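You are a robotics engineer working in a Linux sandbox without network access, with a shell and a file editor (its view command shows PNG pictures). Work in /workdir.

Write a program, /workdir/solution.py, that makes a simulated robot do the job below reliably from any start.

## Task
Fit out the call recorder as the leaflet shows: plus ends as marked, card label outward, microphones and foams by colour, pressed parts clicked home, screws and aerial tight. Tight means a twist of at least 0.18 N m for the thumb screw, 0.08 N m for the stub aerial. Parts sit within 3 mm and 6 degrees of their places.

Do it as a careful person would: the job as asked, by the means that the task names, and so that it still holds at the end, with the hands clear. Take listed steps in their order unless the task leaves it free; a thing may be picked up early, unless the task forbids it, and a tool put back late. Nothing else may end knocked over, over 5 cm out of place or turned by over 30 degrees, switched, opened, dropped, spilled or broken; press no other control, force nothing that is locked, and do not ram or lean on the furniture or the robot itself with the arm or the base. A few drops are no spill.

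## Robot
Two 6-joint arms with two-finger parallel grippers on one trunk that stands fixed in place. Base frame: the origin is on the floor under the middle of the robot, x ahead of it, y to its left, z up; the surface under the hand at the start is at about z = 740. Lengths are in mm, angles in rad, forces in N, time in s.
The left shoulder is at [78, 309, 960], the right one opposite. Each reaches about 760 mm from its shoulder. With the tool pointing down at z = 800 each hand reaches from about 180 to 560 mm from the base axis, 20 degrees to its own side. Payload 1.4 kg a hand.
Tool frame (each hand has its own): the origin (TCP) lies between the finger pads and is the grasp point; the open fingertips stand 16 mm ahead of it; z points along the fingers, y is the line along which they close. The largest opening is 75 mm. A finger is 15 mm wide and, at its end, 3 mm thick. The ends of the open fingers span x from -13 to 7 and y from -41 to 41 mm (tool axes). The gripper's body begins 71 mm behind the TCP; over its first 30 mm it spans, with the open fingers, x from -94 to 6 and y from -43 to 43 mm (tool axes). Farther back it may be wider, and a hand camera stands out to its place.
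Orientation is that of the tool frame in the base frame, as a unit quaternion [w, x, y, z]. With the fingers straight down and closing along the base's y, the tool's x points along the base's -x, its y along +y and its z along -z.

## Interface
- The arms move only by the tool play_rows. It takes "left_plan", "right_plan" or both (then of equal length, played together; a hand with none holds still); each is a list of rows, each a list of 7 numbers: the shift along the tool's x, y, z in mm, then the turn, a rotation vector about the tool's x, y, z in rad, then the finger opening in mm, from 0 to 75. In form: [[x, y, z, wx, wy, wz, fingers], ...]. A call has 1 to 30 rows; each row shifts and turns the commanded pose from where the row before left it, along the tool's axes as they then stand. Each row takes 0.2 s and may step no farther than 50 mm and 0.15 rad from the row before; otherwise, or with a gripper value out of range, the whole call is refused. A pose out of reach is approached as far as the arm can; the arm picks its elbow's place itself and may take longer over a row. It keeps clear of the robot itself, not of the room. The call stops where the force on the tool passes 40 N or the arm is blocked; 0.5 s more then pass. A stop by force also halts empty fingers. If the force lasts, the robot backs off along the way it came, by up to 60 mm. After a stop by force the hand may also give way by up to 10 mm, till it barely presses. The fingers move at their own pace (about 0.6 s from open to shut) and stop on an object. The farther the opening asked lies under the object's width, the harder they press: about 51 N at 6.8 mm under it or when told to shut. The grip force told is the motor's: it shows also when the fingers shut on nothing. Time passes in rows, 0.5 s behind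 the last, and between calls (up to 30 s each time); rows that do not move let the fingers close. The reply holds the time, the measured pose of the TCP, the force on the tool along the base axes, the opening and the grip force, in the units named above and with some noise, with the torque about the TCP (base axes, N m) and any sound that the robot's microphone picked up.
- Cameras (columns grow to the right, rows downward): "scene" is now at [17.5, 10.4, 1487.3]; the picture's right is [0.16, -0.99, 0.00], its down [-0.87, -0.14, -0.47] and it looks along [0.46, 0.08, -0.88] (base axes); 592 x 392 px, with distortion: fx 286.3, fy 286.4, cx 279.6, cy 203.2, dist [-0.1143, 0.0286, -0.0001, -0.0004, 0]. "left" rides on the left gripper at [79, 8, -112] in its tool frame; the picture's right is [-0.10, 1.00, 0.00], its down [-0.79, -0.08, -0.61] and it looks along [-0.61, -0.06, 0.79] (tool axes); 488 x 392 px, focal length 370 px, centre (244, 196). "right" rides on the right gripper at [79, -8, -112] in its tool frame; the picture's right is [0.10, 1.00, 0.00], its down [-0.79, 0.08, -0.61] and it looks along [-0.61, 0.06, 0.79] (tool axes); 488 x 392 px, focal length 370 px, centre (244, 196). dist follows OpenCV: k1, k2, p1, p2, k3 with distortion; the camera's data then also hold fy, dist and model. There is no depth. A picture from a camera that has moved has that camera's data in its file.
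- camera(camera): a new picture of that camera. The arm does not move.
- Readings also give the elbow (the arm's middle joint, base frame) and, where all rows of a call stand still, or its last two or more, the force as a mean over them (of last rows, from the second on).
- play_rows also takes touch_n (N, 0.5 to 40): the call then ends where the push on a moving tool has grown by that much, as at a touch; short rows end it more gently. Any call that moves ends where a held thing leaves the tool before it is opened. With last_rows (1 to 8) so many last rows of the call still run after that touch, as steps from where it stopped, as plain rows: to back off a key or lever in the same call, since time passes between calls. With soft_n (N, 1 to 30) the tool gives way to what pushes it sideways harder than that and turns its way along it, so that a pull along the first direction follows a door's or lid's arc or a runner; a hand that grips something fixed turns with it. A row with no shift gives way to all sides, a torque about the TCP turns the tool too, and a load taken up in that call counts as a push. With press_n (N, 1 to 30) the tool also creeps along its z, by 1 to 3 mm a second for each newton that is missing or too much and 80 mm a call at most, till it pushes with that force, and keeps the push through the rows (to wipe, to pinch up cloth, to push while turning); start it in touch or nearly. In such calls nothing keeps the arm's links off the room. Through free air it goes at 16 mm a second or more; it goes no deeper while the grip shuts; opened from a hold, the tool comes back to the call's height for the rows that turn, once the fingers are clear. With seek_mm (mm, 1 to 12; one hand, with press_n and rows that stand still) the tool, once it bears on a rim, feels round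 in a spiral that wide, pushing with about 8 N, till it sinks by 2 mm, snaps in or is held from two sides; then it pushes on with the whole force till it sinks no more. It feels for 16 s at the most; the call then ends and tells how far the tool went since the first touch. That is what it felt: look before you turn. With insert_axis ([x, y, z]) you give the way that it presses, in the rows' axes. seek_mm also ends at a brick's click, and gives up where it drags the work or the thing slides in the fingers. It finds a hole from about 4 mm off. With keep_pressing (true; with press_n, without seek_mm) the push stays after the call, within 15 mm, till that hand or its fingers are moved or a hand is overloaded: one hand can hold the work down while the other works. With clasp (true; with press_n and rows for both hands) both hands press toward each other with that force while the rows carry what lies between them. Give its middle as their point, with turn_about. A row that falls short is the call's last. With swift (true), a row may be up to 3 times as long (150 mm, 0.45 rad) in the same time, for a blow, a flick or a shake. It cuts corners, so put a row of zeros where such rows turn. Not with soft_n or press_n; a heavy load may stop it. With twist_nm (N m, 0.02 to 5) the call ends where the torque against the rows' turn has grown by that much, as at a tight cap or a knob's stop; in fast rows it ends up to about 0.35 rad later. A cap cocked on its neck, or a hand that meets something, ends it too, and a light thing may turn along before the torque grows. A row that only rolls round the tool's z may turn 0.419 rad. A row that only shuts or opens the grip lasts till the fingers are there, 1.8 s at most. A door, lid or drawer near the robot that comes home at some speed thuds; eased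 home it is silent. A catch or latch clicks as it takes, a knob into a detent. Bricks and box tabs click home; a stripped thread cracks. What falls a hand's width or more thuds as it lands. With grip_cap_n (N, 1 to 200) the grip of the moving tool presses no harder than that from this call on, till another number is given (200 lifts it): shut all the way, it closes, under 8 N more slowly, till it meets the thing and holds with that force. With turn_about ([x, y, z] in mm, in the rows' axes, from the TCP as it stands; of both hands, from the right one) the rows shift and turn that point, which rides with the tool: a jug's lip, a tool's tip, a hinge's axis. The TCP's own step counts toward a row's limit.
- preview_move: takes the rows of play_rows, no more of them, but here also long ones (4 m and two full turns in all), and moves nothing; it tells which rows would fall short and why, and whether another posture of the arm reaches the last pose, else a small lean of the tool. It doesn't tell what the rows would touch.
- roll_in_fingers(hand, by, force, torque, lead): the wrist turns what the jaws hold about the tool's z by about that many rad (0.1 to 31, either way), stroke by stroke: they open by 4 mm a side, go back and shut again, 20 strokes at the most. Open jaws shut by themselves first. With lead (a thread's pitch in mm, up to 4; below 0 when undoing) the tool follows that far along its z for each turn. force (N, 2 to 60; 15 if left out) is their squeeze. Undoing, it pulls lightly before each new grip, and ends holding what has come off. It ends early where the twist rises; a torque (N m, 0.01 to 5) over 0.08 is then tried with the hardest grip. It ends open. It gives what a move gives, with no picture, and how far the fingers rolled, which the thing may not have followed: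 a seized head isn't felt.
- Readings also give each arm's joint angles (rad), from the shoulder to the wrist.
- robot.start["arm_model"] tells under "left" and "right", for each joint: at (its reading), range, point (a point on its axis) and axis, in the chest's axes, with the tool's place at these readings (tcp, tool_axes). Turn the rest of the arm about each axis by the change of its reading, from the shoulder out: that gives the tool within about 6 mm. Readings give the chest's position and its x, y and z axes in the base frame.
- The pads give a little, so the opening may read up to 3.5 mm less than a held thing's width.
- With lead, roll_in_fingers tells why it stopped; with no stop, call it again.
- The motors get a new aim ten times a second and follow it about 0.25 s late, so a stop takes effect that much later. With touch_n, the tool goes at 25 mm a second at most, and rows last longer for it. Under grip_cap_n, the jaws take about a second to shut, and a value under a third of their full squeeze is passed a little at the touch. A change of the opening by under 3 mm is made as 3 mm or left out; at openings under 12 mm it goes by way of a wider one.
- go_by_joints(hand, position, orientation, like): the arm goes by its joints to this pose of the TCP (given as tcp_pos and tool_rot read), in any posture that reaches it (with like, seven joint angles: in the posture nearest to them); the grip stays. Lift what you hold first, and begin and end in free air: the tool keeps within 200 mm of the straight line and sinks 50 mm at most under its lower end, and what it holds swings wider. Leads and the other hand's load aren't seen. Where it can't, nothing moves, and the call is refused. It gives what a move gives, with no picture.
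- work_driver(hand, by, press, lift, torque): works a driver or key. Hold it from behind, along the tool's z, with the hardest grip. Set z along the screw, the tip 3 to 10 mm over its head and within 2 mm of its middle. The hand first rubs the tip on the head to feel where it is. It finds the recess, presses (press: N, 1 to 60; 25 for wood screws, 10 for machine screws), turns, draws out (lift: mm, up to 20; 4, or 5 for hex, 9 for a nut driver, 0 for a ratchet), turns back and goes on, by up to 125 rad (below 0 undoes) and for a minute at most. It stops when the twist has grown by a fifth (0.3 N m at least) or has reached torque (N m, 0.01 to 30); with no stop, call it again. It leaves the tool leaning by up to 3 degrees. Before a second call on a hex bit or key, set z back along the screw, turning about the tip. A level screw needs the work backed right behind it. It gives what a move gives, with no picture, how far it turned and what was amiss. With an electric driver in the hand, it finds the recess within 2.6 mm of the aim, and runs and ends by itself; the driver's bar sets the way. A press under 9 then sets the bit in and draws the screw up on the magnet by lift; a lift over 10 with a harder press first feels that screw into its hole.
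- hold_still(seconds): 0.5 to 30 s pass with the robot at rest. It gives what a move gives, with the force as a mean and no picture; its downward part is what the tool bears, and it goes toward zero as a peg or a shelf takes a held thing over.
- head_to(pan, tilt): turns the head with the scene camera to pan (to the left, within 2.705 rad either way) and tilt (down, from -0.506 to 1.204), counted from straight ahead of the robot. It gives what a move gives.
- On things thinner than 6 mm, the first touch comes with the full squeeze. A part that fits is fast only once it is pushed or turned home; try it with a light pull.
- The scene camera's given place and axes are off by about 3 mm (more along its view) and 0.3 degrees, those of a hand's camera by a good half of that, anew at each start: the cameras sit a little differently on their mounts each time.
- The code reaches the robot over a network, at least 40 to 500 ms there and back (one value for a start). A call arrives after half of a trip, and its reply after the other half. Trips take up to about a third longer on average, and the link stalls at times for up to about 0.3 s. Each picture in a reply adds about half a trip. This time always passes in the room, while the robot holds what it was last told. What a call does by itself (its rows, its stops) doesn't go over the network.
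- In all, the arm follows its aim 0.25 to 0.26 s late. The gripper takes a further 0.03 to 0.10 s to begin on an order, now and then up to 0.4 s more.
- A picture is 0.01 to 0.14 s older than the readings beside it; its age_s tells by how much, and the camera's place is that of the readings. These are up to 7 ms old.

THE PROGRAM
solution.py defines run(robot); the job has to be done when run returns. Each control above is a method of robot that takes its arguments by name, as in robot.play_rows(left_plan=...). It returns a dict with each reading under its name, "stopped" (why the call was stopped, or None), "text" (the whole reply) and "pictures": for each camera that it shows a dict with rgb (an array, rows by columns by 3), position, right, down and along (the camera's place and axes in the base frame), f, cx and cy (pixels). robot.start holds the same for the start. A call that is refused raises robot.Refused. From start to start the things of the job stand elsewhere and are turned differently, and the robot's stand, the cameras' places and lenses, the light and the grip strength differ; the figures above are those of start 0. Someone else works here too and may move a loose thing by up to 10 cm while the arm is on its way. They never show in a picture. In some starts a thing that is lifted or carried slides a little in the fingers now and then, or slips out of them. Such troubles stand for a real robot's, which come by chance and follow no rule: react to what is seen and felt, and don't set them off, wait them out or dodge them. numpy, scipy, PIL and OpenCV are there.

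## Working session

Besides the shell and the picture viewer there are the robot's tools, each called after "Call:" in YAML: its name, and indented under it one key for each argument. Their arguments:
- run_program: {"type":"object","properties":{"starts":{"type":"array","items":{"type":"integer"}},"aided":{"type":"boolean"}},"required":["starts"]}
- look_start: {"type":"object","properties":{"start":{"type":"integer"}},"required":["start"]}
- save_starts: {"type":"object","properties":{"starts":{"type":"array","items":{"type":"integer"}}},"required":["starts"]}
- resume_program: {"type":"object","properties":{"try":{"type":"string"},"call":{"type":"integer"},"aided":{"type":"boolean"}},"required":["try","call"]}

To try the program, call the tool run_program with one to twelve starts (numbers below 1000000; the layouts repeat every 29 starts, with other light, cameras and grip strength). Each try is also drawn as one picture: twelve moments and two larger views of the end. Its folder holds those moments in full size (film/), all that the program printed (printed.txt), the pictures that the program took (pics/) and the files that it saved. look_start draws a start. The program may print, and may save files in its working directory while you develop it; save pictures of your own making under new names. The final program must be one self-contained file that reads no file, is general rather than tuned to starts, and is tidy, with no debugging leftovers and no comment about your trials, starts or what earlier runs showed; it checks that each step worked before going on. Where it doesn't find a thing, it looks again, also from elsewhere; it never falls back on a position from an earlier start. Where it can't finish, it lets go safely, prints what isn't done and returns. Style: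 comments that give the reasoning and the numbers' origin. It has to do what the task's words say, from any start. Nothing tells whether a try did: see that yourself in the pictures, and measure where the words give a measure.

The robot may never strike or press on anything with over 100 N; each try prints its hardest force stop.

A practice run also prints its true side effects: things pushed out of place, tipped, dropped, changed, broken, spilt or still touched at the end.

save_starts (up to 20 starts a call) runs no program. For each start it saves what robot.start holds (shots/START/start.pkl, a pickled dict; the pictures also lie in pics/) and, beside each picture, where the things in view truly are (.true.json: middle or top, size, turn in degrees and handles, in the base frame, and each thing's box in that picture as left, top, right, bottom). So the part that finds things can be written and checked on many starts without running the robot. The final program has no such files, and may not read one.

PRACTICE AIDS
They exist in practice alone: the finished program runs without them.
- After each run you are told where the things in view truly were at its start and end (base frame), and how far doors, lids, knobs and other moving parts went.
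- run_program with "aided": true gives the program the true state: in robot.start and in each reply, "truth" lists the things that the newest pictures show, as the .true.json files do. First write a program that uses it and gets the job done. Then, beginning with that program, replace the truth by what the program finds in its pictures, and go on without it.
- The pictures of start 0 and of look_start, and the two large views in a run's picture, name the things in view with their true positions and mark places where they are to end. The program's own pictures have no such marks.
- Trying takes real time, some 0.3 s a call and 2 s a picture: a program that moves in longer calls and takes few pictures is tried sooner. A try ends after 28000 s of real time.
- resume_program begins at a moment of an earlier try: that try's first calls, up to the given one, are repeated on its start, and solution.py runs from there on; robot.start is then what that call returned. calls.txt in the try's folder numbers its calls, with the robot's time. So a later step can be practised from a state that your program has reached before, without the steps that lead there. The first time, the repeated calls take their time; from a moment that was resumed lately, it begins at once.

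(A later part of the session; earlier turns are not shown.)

```bash
cd /workdir && ls -la . dev runs | head -100 && wc -l dev/*.py
```

```text
.:
total 40
drwxr-xr-x  8 agent agent 4096 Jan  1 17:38 .
drwxr-xr-x 22 root  root  4096 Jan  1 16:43 ..
drwxr-xr-x  3 agent agent 4096 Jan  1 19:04 dev
drwxr-xr-x  2 agent agent 4096 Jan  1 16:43 pics
drwxr-xr-x 24 agent agent 4096 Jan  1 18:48 runs
drwxr-xr-x 31 agent agent 4096 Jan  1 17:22 shots
-rw-r--r--  1 agent agent 1925 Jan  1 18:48 solution.py
drwxr-xr-x  3 agent agent 4096 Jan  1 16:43 start0
drwxr-xr-x  2 agent agent 4096 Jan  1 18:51 tmp

dev:
total 120
drwxr-xr-x 3 agent agent  4096 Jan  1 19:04 .
drwxr-xr-x 8 agent agent  4096 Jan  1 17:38 ..
drwxr-xr-x 2 agent agent  4096 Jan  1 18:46 __pycache__
-rw-r--r-- 1 agent agent  1862 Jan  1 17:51 ba.py
-rw-r--r-- 1 agent agent  5481 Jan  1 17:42 base0.py
-rw-r--r-- 1 agent agent  1044 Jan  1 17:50 dv.py
-rw-r--r-- 1 agent agent  2646 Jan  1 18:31 gm.py
-rw-r--r-- 1 agent agent  3789 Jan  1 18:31 gm2.py
-rw-r--r-- 1 agent agent 10808 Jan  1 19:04 old_p3.py
-rw-r--r-- 1 agent agent 13418 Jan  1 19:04 old_p4.py
-rw-r--r-- 1 agent agent  5675 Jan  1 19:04 p1_math.py
-rw-r--r-- 1 agent agent  8772 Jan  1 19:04 p2_models.py
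-rw-r--r-- 1 agent agent 15845 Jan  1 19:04 p3_vision.py
-rw-r--r-- 1 agent agent 14288 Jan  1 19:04 p4_arm.py
-rw-r--r-- 1 agent agent   734 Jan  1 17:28 sheet.py

runs:
total 96
drwxr-xr-x 24 agent agent 4096 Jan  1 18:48 .
drwxr-xr-x  8 agent agent 4096 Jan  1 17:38 ..
drwxr-xr-x  3 agent agent 4096 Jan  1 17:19 002_start1
drwxr-xr-x  4 agent agent 4096 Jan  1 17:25 004_start4
drwxr-xr-x  4 agent agent 4096 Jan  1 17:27 005_start4
drwxr-xr-x  4 agent agent 4096 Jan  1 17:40 006_start4
drwxr-xr-x  4 agent agent 4096 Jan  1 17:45 007_start15
drwxr-xr-x  4 agent agent 4096 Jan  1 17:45 007_start23
drwxr-xr-x  4 agent agent 4096 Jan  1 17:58 008_start16
drwxr-xr-x  4 agent agent 4096 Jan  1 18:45 009_start29
drwxr-xr-x  4 agent agent 4096 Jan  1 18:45 009_start32
drwxr-xr-x  4 agent agent 4096 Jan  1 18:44 009_start34
drwxr-xr-x  4 agent agent 4096 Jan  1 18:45 009_start36
drwxr-xr-x  4 agent agent 4096 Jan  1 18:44 009_start38
drwxr-xr-x  4 agent agent 4096 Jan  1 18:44 009_start41
drwxr-xr-x  4 agent agent 4096 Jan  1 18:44 009_start43
drwxr-xr-x  4 agent agent 4096 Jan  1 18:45 009_start46
drwxr-xr-x  4 agent agent 4096 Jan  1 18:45 009_start49
drwxr-xr-x  4 agent agent 4096 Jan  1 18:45 009_start52
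drwxr-xr-x  4 agent agent 4096 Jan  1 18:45 009_start54
drwxr-xr-x  4 agent agent 4096 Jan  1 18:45 009_start56
drwxr-xr-x  4 agent agent 4096 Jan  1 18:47 010_start32
drwxr-xr-x  4 agent agent 4096 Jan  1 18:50 011_start34
drwxr-xr-x  4 agent agent 4096 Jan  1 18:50 011_start41
   27 dev/ba.py
  100 dev/base0.py
   20 dev/dv.py
   38 dev/gm.py
   51 dev/gm2.py
  218 dev/old_p3.py
  269 dev/old_p4.py
  159 dev/p1_math.py
  171 dev/p2_models.py
  328 dev/p3_vision.py
  318 dev/p4_arm.py
   10 dev/sheet.py
 1709 total
```

```bash
cd /workdir && cat dev/p1_math.py dev/p2_models.py
```

```text
import cv2
import numpy as np
from scipy.spatial.transform import Rotation

# ---------------------------------------------------------------- geometry
# Poses are 4 x 4 matrices, lengths are in mm and angles in rad.
X, Y, Z = np.eye(3)


def unit(v):
    v = np.asarray(v, float)
    return v / (np.linalg.norm(v, axis=-1, keepdims=True) + 1e-12)


def norm(v):
    return float(np.linalg.norm(v))


def shift(*p):
    T = np.eye(4)
    T[:3, 3] = p if len(p) == 3 else p[0]
    return T


def turn(vector):
    T = np.eye(4)
    T[:3, :3] = cv2.Rodrigues(np.asarray(vector, float))[0]
    return T


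def frame(x, z, origin):
    """The pose with this z axis, and its x axis as near to x as can be."""
    z = unit(z)
    y = unit(np.cross(z, x))
    T = shift(origin)
    T[:3, :3] = np.array([np.cross(y, z), y, z]).T
    return T


def inv(T):
    out = np.eye(4)
    out[:3, :3] = T[:3, :3].T
    out[:3, 3] = -T[:3, :3].T @ T[:3, 3]
    return out


def apply(T, points):
    return np.asarray(points, float) @ T[:3, :3].T + T[:3, 3]


def rotvec(T):
    return Rotation.from_matrix(T[:3, :3]).as_rotvec()


def nudge(x):
    """The pose of a shift x[:3] and a rotation vector x[3:6]."""
    T = turn(x[3:6])
    T[:3, 3] = x[:3]
    return T


def gap(A, B):
    """Shift and turn from pose A to pose B, in A's axes."""
    D = inv(A) @ B
    return np.r_[D[:3, 3], rotvec(D)]


def about(point, x):
    """The motion nudge(x) with its turn about `point`."""
    return shift(point) @ nudge(x) @ shift(-np.asarray(point, float))


def lever(T, origin, point):
    """Maps a small motion about `origin`, in T's axes, to that of `point` in the base's."""
    R = T[:3, :3]
    return np.block([[R, np.cross(R.T, point - origin).T], [np.zeros((3, 3)), R]])


def yaw_of(T):
    return float(np.arctan2(T[1, 0], T[0, 0]))


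def wrap(angle):
    return (angle + np.pi) % (2 * np.pi) - np.pi


def circle(radius, centre, n=24):
    a = 2 * np.pi * np.arange(n) / n
    return np.c_[radius * np.cos(a), radius * np.sin(a), np.zeros(n)] + centre


class Mesh:
    """Convex coloured faces. Faces that are not 'sure' hide what lies behind
    them, but their edges are not looked for in a picture."""

    def __init__(self):
        self.faces, self.colour, self.sure = [], [], []

    def face(self, points, colour, sure=True):
        self.faces.append(np.asarray(points, float))
        self.colour.append(colour)
        self.sure.append(sure)

    def loft(self, rings, colours, sure=True):
        """Skin over rings (anticlockwise seen from the last one). One colour
        for each band; the two ends come first and last. None leaves it out."""
        rings = np.asarray(rings, float)
        if colours[0] is not None:
            self.face(rings[0][::-1], colours[0], sure)
        for a, b, colour in zip(rings, rings[1:], colours[1:]):
            for i in range(len(a) if colour is not None else 0):
                self.face([a[i - 1], a[i], b[i], b[i - 1]], colour, sure)
        if colours[-1] is not None:
            self.face(rings[-1], colours[-1], sure)

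    def box(self, xs, ys, zs, colour, sure=True):
        (x0, x1), (y0, y1) = sorted(xs), sorted(ys)
        self.loft([[(x0, y0, z), (x1, y0, z), (x1, y1, z), (x0, y1, z)] for z in zs], [colour] * 3, sure)

    def lathe(self, profile, colours, centre=(0, 0), sure=True):
        """A body of revolution from (radius, height) pairs."""
        self.loft([circle(r, (*centre, z)) for r, z in profile], colours, sure)

    def patch(self, xs, ys, z, colour, sure=True):
        (x0, x1), (y0, y1) = sorted(xs), sorted(ys)
        self.face([(x0, y0, z), (x1, y0, z), (x1, y1, z), (x0, y1, z)], colour, sure)

    def done(self, creases=False):
        """Finds the edges. Without `creases` only outlines and borders between
        colours count, since shading is hard to foresee on small round things."""
        self.colour = np.array(self.colour, np.float32)
        self.points = np.vstack(self.faces)
        self.start = np.cumsum([0] + [len(f) for f in self.faces])
        self.normal = unit([np.cross(f, np.roll(f, -1, 0)).sum(0) for f in self.faces])
        owners = {}
        for k, f in enumerate(self.faces):
            keys = [tuple(p) for p in f.round(3)]
            for i in range(len(f) if self.sure[k] else 0):
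                edge = (self.start[k] + (i - 1) % len(f), self.start[k] + i)
                owners.setdefault(frozenset((keys[i - 1], keys[i])), [edge]).append(k)
        self.edge = np.array([o[0] for o in owners.values()], int).reshape(-1, 2)
        self.sides = np.array([(o[1], o[-1]) for o in owners.values()], int).reshape(-1, 2)
        a, b = self.sides.T
        self.sharp = ((a == b) | (self.colour[a] != self.colour[b]).any(1)
                      | (creases & ((self.normal[a] * self.normal[b]).sum(1) < 0.8)))
        return self

    def dots(self, step):
        """About one point for each `step` squared of the surface: its place, its
        normal times the area it stands for, and its colour."""
        corners, owner = zip(*[(f[[0, i, i + 1]], k) for k, f in enumerate(self.faces) for i in range(1, len(f) - 1)])
        a, b, c = np.array(corners).transpose(1, 0, 2)
        total = np.cumsum(np.linalg.norm(np.cross(b - a, c - a), axis=1) / 2)
        n = int(total[-1] / step ** 2)
        k = np.searchsorted(total, (np.arange(n) + 0.5) * total[-1] / n)
        s, t = (np.arange(n)[:, None] * r % 1 for r in (0.7548777, 0.5698403))      # spread evenly
        points = a[k] + np.sqrt(s) * (b[k] - a[k] + t * (c[k] - b[k]))
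        face = np.array(owner)[k]
        return points, self.normal[face] * total[-1] / n, self.colour[face]
from p1_math import *

# ------------------------------------------------------------------ models
# Sizes were measured from pictures of the parts, and colours are as they look
# once the table has been scaled to MAT. Each thing's z axis points up as it
# stands or is fitted, from its lowest point; a cell's runs from minus to plus.
TABLE = 740.0
MAT = (180, 166, 136)
GREEN, GREY, HOLE = (72, 84, 48), (140, 132, 120), (12, 13, 10)
BLACK, STEEL, BRASS = (45, 43, 41), (150, 142, 130), (150, 110, 35)
RED, YELLOW, ORANGE, BLUE = (165, 45, 35), (190, 150, 30), (195, 105, 40), (47, 62, 95)
WHITE, WOOD = (200, 187, 172), (200, 160, 105)

# Places in the case: x runs along the deck toward the yellow socket, y toward the deck.
FLOOR, RIM, DECK, LID_TOP = 7.0, 28.0, 40.0, 45.0
CRADLES = [(-56, 2), (-56, -44), (8, 2), (8, -44)]
SLOT, RING, STUD = (66, -46), (66, 2), (0, 60.3)
BOSSES = [(-102.2, -21), (102.2, -21)]
SOCKETS = {"red": (-85, 60.3), "yellow": (85, 60.3)}


def slab(xs, ys, zs):
    """A box for the collision test."""
    low, high = np.sort([xs, ys, zs], 1).T
    return shift((low + high) / 2), (high - low) / 2, False


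def drum(radius, zs, centre=(0, 0)):
    """An upright cylinder for the collision test."""
    return shift(*centre, np.mean(zs)), np.array([radius, radius, (zs[1] - zs[0]) / 2]), True


class Kind:
    """A sort of thing: how it looks, the room it takes and how it can rest.
    A rest is (tilt of its axis, height of its middle over what it rests on)."""

    def __init__(self, mesh, solids, rests=((0, None),), turns=1):
        self.mesh, self.solids = mesh, solids
        self.turns = turns          # how often it looks the same in a full turn; 0 if round
        self.length = mesh.points[:, 2].max()
        self.middle = np.array([0, 0, self.length / 2])
        self.size = np.linalg.norm(mesh.points - self.middle, axis=1).max()
        self.big = self.size > 100
        self.rests = [(tilt, self.length / 2 if height is None else height) for tilt, height in rests]
        self.dots = mesh.dots(self.size / (9 if self.big else 6.5))
        balls = []
        for pose, half, is_round in solids:
            r = min(half.min(), 14)
            lines = [np.linspace(r - h, h - r, int((h - r) / max(r, 8) + 1.8)) for h in half]
            points = np.stack(np.meshgrid(*lines), -1).reshape(-1, 3)
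            if is_round:
                points = points[np.hypot(*points[:, :2].T) <= half[0] - r + 0.01] if r == half[0] else \
                    np.vstack([circle(half[0] - r, (0, 0, z), 8) for z in lines[2]])
            balls += [(*p, r) for p in apply(pose, points)]
        self.balls = np.array(balls)


def make_case():
    m = Mesh()
    m.box((-115, 115), (39.7, 81), (2.6, DECK), GREEN)
    m.loft([[(d - 115, d - 81, z), (115 - d, d - 81, z), (115 - d, 38.8 - d, z), (d - 115, 38.8 - d, z)]
            for d, z in ((0, 2.6), (0, RIM), (2.8, RIM), (2.8, FLOOR))], [None, GREEN, GREEN, GREEN, GREY])
    m.lathe([(2.9, DECK), (2.9, 48)], [None, BRASS, BRASS], STUD)
    m.lathe([(12.9, FLOOR), (12.9, 15.3), (9.9, 15.3), (9.9, FLOOR + 0.1)], [None, BLACK, BLACK, BLACK, GREY], RING)
    m.box((51, 81), (-51.5, -40.5), (FLOOR, 19), GREY, sure=False)
    solids = [slab((-115, 115), (39.7, 81), (0, DECK)), slab((-115, 115), (-81, 39), (0, FLOOR)),
              slab((-115, 115), (-81, -78.2), (0, RIM)), slab((-115, 115), (36, 39), (0, RIM)),
              drum(3, (DECK, 49), STUD), drum(13, (FLOOR, 16), RING), slab((51, 81), (-51.5, -40.5), (FLOOR, 20))]
    for s, colour, boss, socket in zip((-1, 1), (RED, YELLOW), BOSSES, SOCKETS.values()):
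        m.box((s * 92.15, s * 112.2), (-30.1, -11.9), (FLOOR, RIM + 0.3), GREEN)
        m.face(circle(3.07, (*boss, RIM + 0.4)), HOLE)
        m.face(circle(14, (*socket, DECK + 0.1), 32), colour)
        m.face(circle(6.1, (*socket, DECK + 0.2)), HOLE)
        solids += [slab((s * 112, s * 115), (-81, 39), (0, RIM)), slab((s * 92, s * 113), (-30, -12), (0, RIM))]
    for x, y in CRADLES:
        m.patch((x + 1.2, x + 12.2), (y - 2, y + 2), FLOOR + 0.1, RED)
        m.patch((x + 4.7, x + 8.7), (y - 5.5, y + 5.5), FLOOR + 0.1, RED)
        for s in (-1, 1):
            m.box((x + s * 26, x + s * 29), (y - 7, y + 7), (FLOOR, 27.7), STEEL, sure=False)
            for t in (-1, 1):
                m.box((x + s * 16.85, x + s * 22.25), (y + t * 13.65, y + t * 15.65), (FLOOR, 21.1), BLACK)
            solids += [slab((x + s * 25, x + s * 29), (y - 7, y + 7), (FLOOR, 28)),
                       slab((x + s * 17, x + s * 22), (y - 15.6, y + 15.6), (FLOOR, 21))]
    return Kind(m.done(creases=True), solids)


def make_lid():
    m = Mesh()
    m.box((-115, 115), (-59.9, 59.9), (6, 22.8), GREEN)       # it stands on four tabs, 6 mm high
    m.box((-34.4, 34.4), (-4.85, 4.85), (22.8, 40.9), BLACK)
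    for x, _ in BOSSES:
        m.face(circle(3.5, (x, 0, 22.9)), HOLE)
    return Kind(m.done(creases=True), [slab((-115, 115), (-60, 60), (0, 23)), slab((-35, 35), (-5, 5), (23, 41))], turns=2)


def make_plank(length, width, height, more=()):
    m = Mesh()
    m.box((-length, length), (-width, width), (0, height), WOOD)
    return Kind(m.done(creases=True), [slab((-length, length), (-width, width), (0, height)), *more], turns=2)


def make_leaflet():
    """An A3 sheet on a stand, leaning back by 33 degrees."""
    lean, m = turn(0.57 * Y), Mesh()
    m.face(apply(lean, [(0, 210, 2), (0, -210, 2), (0, -210, 301), (0, 210, 301)]), WHITE)
    return Kind(m.done(), [(lean @ shift(20, 0, 150), np.array([25, 212, 158]), False)])


def make_card():
    m = Mesh()
    m.box((-11.95, 11.95), (-1, 1), (0, 32), BLUE)
    m.face([(-9.7, -1.1, 14.6), (9.7, -1.1, 14.6), (9.7, -1.1, 29.1), (-9.7, -1.1, 29.1)], WHITE)
    return Kind(m.done(), [slab((-12, 12), (-1.5, 1.5), (0, 32))])


def make_round(profile, colours, drums, rests, shiny=None):
    """A turned part. The edges of its shiny steel end are not relied on."""
    m = Mesh()
    m.lathe(profile, colours)
    if shiny:
        m.lathe(shiny, [STEEL] * len(shiny) + [None], sure=False)
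    return Kind(m.done(), [drum(r, zs) for r, *zs in drums], rests, turns=0)


def make_microphone(colour):
    return make_round([(9.7, 12.2), (10.1, 12.6), (10.1, 31.4), (9.7, 31.8), (7.8, 31.8), (7.8, 63.5), (6.1, 65.2)],
                      [colour] * 5 + [BLACK] * 3, [(5, 0, 12), (10.5, 12, 32), (8, 32, 65)],
                      [(1.64, 10), (0, 20.6)], shiny=[(4, 0), (4.9, 1), (4.9, 12.2)])


def make_foam(colour):
    return make_round([(13.5, 0), (15.9, 3), (15.9, 28.8), (13.2, 37)], [colour] * 5, [(16, 0, 38)], [(0, None), (1.57, 16)])


CASE, LID, LEAFLET, CARD = make_case(), make_lid(), make_leaflet(), make_card()
BLOCK = make_plank(120, 60.2, 30)
# The board has sixteen pegs and, at x = -78, the card's holder.
BOARD = make_plank(110, 65, 8.6, [slab((-94, -62), (-41, -29), (8, 21))] + [
    slab((x - 3, x + 3), (y - 2, y + 2), (8, 13)) for x in (-23, 14, 51, 88) for y in (-46.7, -23.3, 23.3, 46.7)])
CELL = make_round([(10.8, 0), (12.7, 0), (12.7, 31.6), (12.7, 47.4), (12.5, 48.1), (10.8, 48.1)],
                  [STEEL, BLUE, BLUE, ORANGE, BLUE, BLUE, STEEL], [(13, 0, 48.5)], [(1.571, 13), (0, None)])
DRIER = make_round([(9.35, 0), (9.35, 8.6), (9.35, 20.4), (9.35, 28.9), (8.8, 29.5)],
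                   [WHITE, WHITE, ORANGE, WHITE, WHITE, WHITE], [(9.5, 0, 30)], [(0, None), (1.571, 9.5)])
SCREW = make_round([(11.4, 31.8), (12.75, 33.1), (12.75, 44.4), (11.4, 45.8)], [BLACK] * 5,
                   [(3, 0, 23), (6, 23, 32), (12.7, 32, 46)], [(1.571, 12.6), (1.26, 9), (0, 0)],
                   shiny=[(1.7, 0), (2.7, 1.5), (2.7, 23), (6, 23), (6, 31.8)])
AERIAL = make_round([(10.4, 0), (10.4, 4.7), (10.4, 20), (4.4, 27), (4.4, 60.2), (3.4, 68.3)],
                    [BRASS, BRASS] + [BLACK] * 5, [(10.5, 0, 23), (4.5, 23, 69)], [(0, None), (1.571, 10.5), (1.71, 7.5)])
MICROPHONES = {"red": make_microphone(RED), "yellow": make_microphone(YELLOW)}
FOAMS = {"red": make_foam(RED), "yellow": make_foam(YELLOW)}

# A finger's sections: z, x of its far edge, y of its inner and outer faces. Its near face is at x = 6.2.
SECTIONS = np.array([(-61, -76, 3.1, 24.5), (-53.1, -66.5, 3.1, 25.25), (-10.6, -29.6, 0.97, 7.55),
                     (2.7, -16.8, 0, 5.17), (16.2, -4.65, 0.03, 2.8)])


def make_finger(s):
    m = Mesh()
    m.loft([[(x, s * a, z), (6.2, s * a, z), (6.2, s * b, z), (x, s * b, z)][::s] for z, x, a, b in SECTIONS], [BLACK] * 6)
    if s > 0:
        m.box((-12, 6.5), (-36, 25), (-72, -61), BLACK, sure=False)       # its rack
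    return m.done()


def make_body():
    m = Mesh()
    m.box((-92, 4), (-43, 43), (-105, -71), BLACK, sure=False)
    return m.done()


FINGERS, BODY = {s: make_finger(s) for s in (-1, 1)}, make_body()
```

```bash
cd /workdir && cat dev/p3_vision.py
```

```text
from p2_models import *

# ------------------------------------------------------------------ vision
# Things are found by drawing their models into a picture and moving them till
# the drawn edges lie on the picture's edges.
# Brightness and two colour differences; colour weighs more as shading spares it.
OPPONENT = np.float32([[0.33, 0.34, 0.33], [0.9, -0.9, 0], [0.4, 0.4, -0.8]])


class View:
    """A picture as a pinhole camera at `pose` (x right, y down, z along) sees it."""

    def __init__(self, rgb, f, centre, pose):
        self.rgb, self.f, self.centre, self.pose = rgb, f, np.array(centre, float), pose
        self.size = np.array(rgb.shape[1::-1])
        self.tones = rgb @ OPPONENT.T
        self.robot = []     # (mesh, pose in the camera's frame) of robot parts in view
        self.blind = np.zeros(rgb.shape[:2], np.uint8)      # pixels that tell nothing

    def pixels(self, local):
        return self.f * local[..., :2] / np.maximum(local[..., 2:], 1.0) + self.centre

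    def project(self, points):
        return self.pixels(apply(inv(self.pose), points))

    def rays(self, uv):
        uv = (np.asarray(uv, float) - self.centre) / self.f
        return np.concatenate([uv, np.ones_like(uv[..., :1])], -1) @ self.pose[:3, :3].T

    def at_height(self, uv, z):
        d = self.rays(uv)
        return self.pose[:3, 3] + d * (z - self.pose[2, 3]) / np.minimum(d[..., 2:], -1e-3)

    def window(self, mesh, pose, margin):
        """Corners of the part of the picture that holds this mesh."""
        uv = self.project(apply(pose, mesh.points))
        low = np.clip(uv.min(0) - margin, 0, self.size - 2).astype(int)
        return low, np.clip(uv.max(0) + margin + 1, low + 2, self.size).astype(int)


class Drawing:
    """What a view would show of items = [(mesh, pose), ...] and the robot.
    owner is the item's index, -1 for the table and -2 for the robot."""

    def __init__(self, view, items, window=None):
        self.low, high = window or (np.zeros(2, int), view.size)
        shape = tuple((high - self.low)[::-1])
        self.f = view.f
        self.centre = view.centre - self.low
        self.near = np.zeros(shape, np.float32)     # 1 / depth
        self.owner = np.full(shape, -1, np.int16)
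        self.rgb = np.empty(shape + (3,), np.float32)
        self.rgb[:] = MAT
        self.up = view.pose[2, :3]
        back = inv(view.pose)
        for k, (mesh, pose) in enumerate(items):
            self.add(mesh, back @ pose, k)
        for mesh, local in view.robot:
            self.add(mesh, local, -2)

    def add(self, mesh, local, owner):
        P = apply(local, mesh.points)
        N = mesh.normal @ local[:3, :3].T
        first = mesh.start[:-1]
        away = (N * P[first]).sum(1)
        uv = self.f * P[:, :2] / np.maximum(P[:, 2:], 5.0) + self.centre
        size = self.near.shape[::-1]
        low = np.clip(np.floor(np.minimum.reduceat(uv, first)), 0, size).astype(int)
        high = np.clip(np.ceil(np.maximum.reduceat(uv, first)) + 1, 0, size).astype(int)
        shown = (away < -1e-3) & (high > low).all(1) & (np.minimum.reduceat(P[:, 2], first) > 5)
        colour = mesh.colour * (0.72 + 0.28 * N @ self.up)[:, None]    # the light comes from above
        for k in np.flatnonzero(shown):
            (u0, v0), (u1, v1) = low[k], high[k]
            mask = np.zeros((v1 - v0, u1 - u0), np.uint8)
            corners = (uv[mesh.start[k]:mesh.start[k + 1]] - low[k]) * 16
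            cv2.fillConvexPoly(mask, np.rint(corners).astype(np.int32), 1, shift=4)
            a, b, c = N[k] / away[k]
            near = ((np.arange(u0, u1) - self.centre[0]) * (a / self.f)
                    + ((np.arange(v0, v1) - self.centre[1]) * (b / self.f) + c)[:, None])
            near = np.minimum(near, 1 / P[mesh.start[k]:mesh.start[k + 1], 2].min())
            area = np.s_[v0:v1, u0:u1]
            wins = (mask > 0) & (near > self.near[area])
            self.near[area][wins] = near[wins]
            self.owner[area][wins] = owner
            self.rgb[area][wins] = colour[k]

    def read(self, layer, uv):
        return pixel(layer, uv - self.low)


def pixel(image, uv):
    uv = np.clip(np.rint(uv).astype(int), 0, np.array(image.shape[1::-1]) - 1)
    return image[uv[..., 1], uv[..., 0]]


def sample(image, uv):
    uv = uv.astype(np.float32)
    return cv2.remap(image, uv[..., 0], uv[..., 1], cv2.INTER_LINEAR, borderMode=cv2.BORDER_REPLICATE)


def likeness(seen, wanted, level):
    """0..1: how well colour steps `seen` match the steps `wanted` where the
    picture has the brightness `level`."""
    size, due = np.linalg.norm(seen, axis=-1), np.linalg.norm(wanted, axis=-1)
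    cos = (seen * wanted).sum(-1) / (size * due + 1e-6)
    strong = size ** 2 / (size ** 2 + (0.16 * due + 0.03 * level + 2) ** 2)
    return strong * np.maximum(cos, 0) ** 2


class Outline:
    """Points on the edges of items[index] that a view should show, each with
    the colour step that is to be expected across it."""

    def __init__(self, view, items, index, margin=12, most=450):
        self.view = view
        mesh, pose = items[index]
        local = inv(view.pose) @ pose
        P = apply(local, mesh.points)
        front = (mesh.normal @ local[:3, :3].T * P[mesh.start[:-1]]).sum(1) < 0
        a, b = front[mesh.sides].T
        ends = mesh.edge[((a != b) | (mesh.sharp & a)) & (P[mesh.edge, 2].min(1) > 10)]
        uv = view.pixels(P)
        span = uv[ends[:, 1]] - uv[ends[:, 0]]
        length = np.minimum(np.linalg.norm(span, axis=1), 600) + 1e-6
        total = np.r_[0, np.cumsum(length)]
        along = np.arange(0.7, total[-1], np.clip(total[-1] / 1500, 1.5, 3))
        k = np.searchsorted(total, along) - 1
        self.ends, self.share = ends[k], ((along - total[k]) / length[k])[:, None]
        self.normal = unit(span[k]) @ [[0, 1], [-1, 0]]
        self.lay_on(mesh)
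        seen = apply(local, self.points)
        self.uv = view.pixels(seen)

        drawing = Drawing(view, items, view.window(mesh, pose, margin + 4))
        across = self.uv[:, None] + self.normal[:, None] * np.array([-1.6, 1.6])[:, None]
        tones = drawing.read(drawing.rgb, across) @ OPPONENT.T
        self.step = tones[:, 1] - tones[:, 0]
        owner = drawing.read(drawing.owner, across)
        hidden = cv2.dilate((drawing.owner == -2).astype(np.uint8), np.ones((5, 5), np.uint8))
        keep = np.flatnonzero(
            (drawing.read(drawing.near, across).min(1) * (seen[:, 2] - 2.5) < 1) & (owner == index).any(1)
            & (np.linalg.norm(self.step, axis=1) > 12) & (drawing.read(hidden, self.uv) == 0)
            & ((self.uv > 3) & (self.uv < view.size - 4)).all(1) & (pixel(view.blind, self.uv) == 0))
        if len(keep) > most:
            keep = keep[np.linspace(0, len(keep) - 1, most).astype(int)]
        for name in ("ends", "share", "normal", "points", "uv", "step"):
            setattr(self, name, getattr(self, name)[keep])
        self.count = len(keep)

    def lay_on(self, mesh):
        self.points = (1 - self.share) * mesh.points[self.ends[:, 0]] + self.share * mesh.points[self.ends[:, 1]]

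    def slide(self, reach, best=3):
        """The likeliest shifts in the picture, within `reach` px, of the outline as a whole."""
        pick = np.s_[::max(1, self.count // 160)]
        stride = 1.0 if reach <= 10 else 2.0
        line = np.arange(-reach, reach + 0.1, stride)
        shifts = np.stack(np.meshgrid(line, line), -1).reshape(-1, 2)
        soft = cv2.GaussianBlur(self.view.tones, (0, 0), 0.6 * stride)
        at = self.uv[pick] + shifts[:, None]
        a, b = (sample(soft, at + s * stride * self.normal[pick]) for s in (-1.1, 1.1))
        score = likeness(b - a, self.step[pick], (a + b)[..., 0] / 2).mean(1).reshape(len(line), -1)
        peaks = np.flatnonzero(score >= cv2.dilate(score, np.ones((5, 5), np.uint8)))
        peaks = peaks[np.argsort(-score.ravel()[peaks])[:best]]
        return [(float(score.ravel()[k]), shifts[k]) for k in peaks]

    def search(self, reach):
        """Finds up to four edges across each point, to a fraction of a pixel."""
        s = np.arange(-reach - 1.5, reach + 1.6, 0.5)
        at = self.uv[:, None] + self.normal[:, None] * s[:, None]
        side = self.normal[:, None, ::-1] * (0.8, -0.8)
        line = sum(sample(self.view.tones, at + k * side) for k in (-1, 0, 1)) / 3
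        steps, s = line[:, 4:] - line[:, :-4], s[2:-2]
        rise = (steps * unit(self.step)[:, None]).sum(-1)
        left, mid, right = rise[:, :-2], rise[:, 1:-1], rise[:, 2:]
        quality = likeness(steps, self.step[:, None], line[:, 2:-2, 0])[:, 1:-1] * ((mid >= left) & (mid > right))
        exact = s[1:-1] + 0.25 * (right - left) / np.maximum(2 * mid - left - right, 1e-6)
        top = np.argsort(-quality, axis=1)[:, :4]
        self.quality = np.take_along_axis(quality, top, 1)
        self.found = np.clip(np.take_along_axis(exact, top, 1), -reach - 1, reach + 1)

    def offsets(self, local):
        return ((self.view.pixels(apply(local, self.points)) - self.uv) * self.normal).sum(1)

    def match(self, offsets, blur):
        """Each point's miss in px and its weight, taking edges within about `blur` px."""
        miss = offsets[:, None] - self.found
        w = self.quality * np.exp(-0.5 * (miss / blur) ** 2)
        total = w.sum(1) + 1e-9
        return (w * miss).sum(1) / total, total / (total + 0.25)

    def support(self, offsets):
        """The share of the outline that lies on a fitting edge."""
        miss = offsets[:, None] - self.found
        return float((self.quality * np.exp(-0.5 * (miss / 1.1) ** 2)).max(1).mean())


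def settle(outline, place, x, prior, blurs):
    """Least squares on edges. place(x) is the outline's pose in the camera's
    frame; x is drawn toward zero with the information matrix `prior`.
    Returns x, the outline's support and the information that it adds."""
    for k, blur in enumerate(blurs):
        now = outline.offsets(place(x))
        if k % 3 == 0:
            J = np.array([(outline.offsets(place(x + d)) - now) / d.sum()
                          for d in np.diag(np.repeat([1e-3, 1e-5], 3))]).T
        miss, weight = outline.match(now, blur)
        # Neighbouring points err together, so each counts for less than its own 0.3 px.
        weight = weight / (1.0 + blur ** 2)
        H = J.T @ (J * weight[:, None])
        x = x - np.linalg.solve(H + prior, J.T @ (weight * miss) + prior @ x)
    return x, outline.support(outline.offsets(place(x))), H


WIDE = (3.5, 3, 2.5, 2, 1.6, 1.3, 1, 1, 0.8)
NARROW = (1.5, 1.2, 1, 0.8, 0.7, 0.7)


def fit(view, items, centre, cov):
    """Moves items[0] about `centre` onto the picture's edges, given the
    covariance of that motion. Returns as settle() does, or None."""
    (mesh, pose), others, back = items[0], items[1:], inv(view.pose)
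    prior = np.linalg.inv(cov)

    def place(x):
        return back @ about(centre, x) @ pose

    def outline(x, margin=12):
        return Outline(view, [(mesh, about(centre, x) @ pose)] + others, 0, margin)

    first = outline(np.zeros(6))
    if first.count < 12:
        return None
    # First the outline is slid about as a whole, also turned a little round the line of sight.
    middle = apply(pose, first.points).mean(0)
    J = np.array([(view.project(apply(about(centre, d), middle)) - view.project(middle)) / 1e-4
                  for d in np.eye(6) * 1e-4]).T
    reach = int(np.clip(3 * np.sqrt(np.linalg.eigvalsh(J @ cov @ J.T)[-1]), 4, 48))
    gain = cov @ J.T @ np.linalg.inv(J @ cov @ J.T + np.eye(2) * 0.25)
    ray = np.r_[0, 0, 0, unit(middle - view.pose[:3, 3])]
    roll = cov @ ray / np.sqrt(ray @ cov @ ray)
    roll -= gain @ J @ roll
    starts = []
    for k in (0, -1.3, 1.3) if abs(roll @ ray) * norm(first.uv.std(0)) > 2.5 else (0,):
        shape = outline(k * roll) if k else first
        if shape.count >= 12:
            starts += [(score * np.exp(-0.01 * (x @ prior @ x)), x) for score, d in shape.slide(reach, 2)
                       for x in [k * roll + gain @ d]]
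    starts.sort(key=lambda s: -s[0])
    best = None
    for score, x in starts[:3]:
        if score < 0.75 * starts[0][0]:
            break
        for blurs, span in ((WIDE, 7), (WIDE[3:], 4), (NARROW, 3))[int(reach <= 8):]:
            shape = outline(x, span)
            if shape.count < 12:
                break
            shape.search(span)
            x, support, H = settle(shape, place, x, prior, blurs)
        else:
            if best is None or support > best[1]:
                best = x, support, H
    return best


def hues(rgb):
    """Brightness and hue, each in units of its usual scatter."""
    rgb = np.asarray(rgb, np.float32)
    level = rgb.sum(-1) / 3 + 20
    return np.stack([np.log(level) / 0.28, (rgb[..., 0] - rgb[..., 1]) / level / 0.055,
                     (rgb[..., 1] - rgb[..., 2]) / level / 0.06], -1)


def misfit(a, b):
    d = a - b
    return np.log1p(np.einsum("...i,...i", d, d) / 2)


class Clues:
    """For each pixel, how much better a colour explains it than the things
    that are known already. This finds things anywhere, to a few mm."""

    def __init__(self, view, items, play):
        self.view, self.play = view, play
        self.hues = hues(view.rgb)
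        self.costs = {}
        self.rest = self.cost(MAT).copy()
        self.near = np.zeros_like(self.rest)
        self.open = view.blind == 0
        self.explain(items)

    def cost(self, colour):
        if colour not in self.costs:
            self.costs[colour] = misfit(self.hues, hues(np.multiply(colour, 0.92 if colour != MAT else 1)))
        return self.costs[colour]

    def explain(self, items, window=None):
        """Takes known things into account; they may be drawn `play` px off."""
        drawing = Drawing(self.view, items, window)
        (u, v), (h, w), k = drawing.low, drawing.near.shape, self.play
        area = np.s_[v:v + h, u:u + w]
        drawn = cv2.copyMakeBorder(hues(drawing.rgb), k, k, k, k, cv2.BORDER_REPLICATE)
        for i, j in ((k, k), (0, k), (2 * k, k), (k, 0), (k, 2 * k)):
            self.rest[area] = np.minimum(self.rest[area], misfit(self.hues[area], drawn[i:i + h, j:j + w]))
        self.near[area] = np.maximum(self.near[area], drawing.near)
        self.open[area] &= cv2.dilate((drawing.owner == -2).astype(np.uint8), np.ones((5, 5), np.uint8)) == 0

    def maps(self, kind):
        colours, index = np.unique(kind.dots[2], axis=0, return_inverse=True)
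        return np.array([(self.rest - self.cost(tuple(c))) * self.open for c in colours]), index.ravel()

    def weigh(self, kind, maps, attitude, centres, stride=1):
        """The clues under a thing in this attitude at each of `centres`: their sum
        over its whole area, as a mean, and the share of that area that is in sight."""
        (layers, index), view = maps, self.view
        back = inv(view.pose)
        R = (back @ attitude)[:3, :3]
        centres = apply(back, centres).astype(np.float32)
        area = np.maximum(-unit(centres) @ (kind.dots[1][::stride] @ R.T).T, 0).astype(np.float32)
        used = area.any(0)
        area, P = area[:, used], centres[:, None] + ((kind.dots[0][::stride][used] - kind.middle) @ R.T).astype(np.float32)
        u, v = (np.rint(P[..., i] / np.maximum(P[..., 2], 1) * view.f + view.centre[i]).astype(np.int32) for i in (0, 1))
        at = np.clip(v, 0, view.size[1] - 1) * view.size[0] + np.clip(u, 0, view.size[0] - 1)
        shown = area * ((u >= 0) & (u < view.size[0]) & (v >= 0) & (v < view.size[1])
                        & self.open.take(at) & (self.near.take(at) * (P[..., 2] - 9) < 1))
        whole = area.sum(1) + 1e-6
        total = (shown * layers.take(at + index[::stride][used] * self.rest.size)).sum(1)
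        return total * stride, total / whole, shown.sum(1) / whole
```

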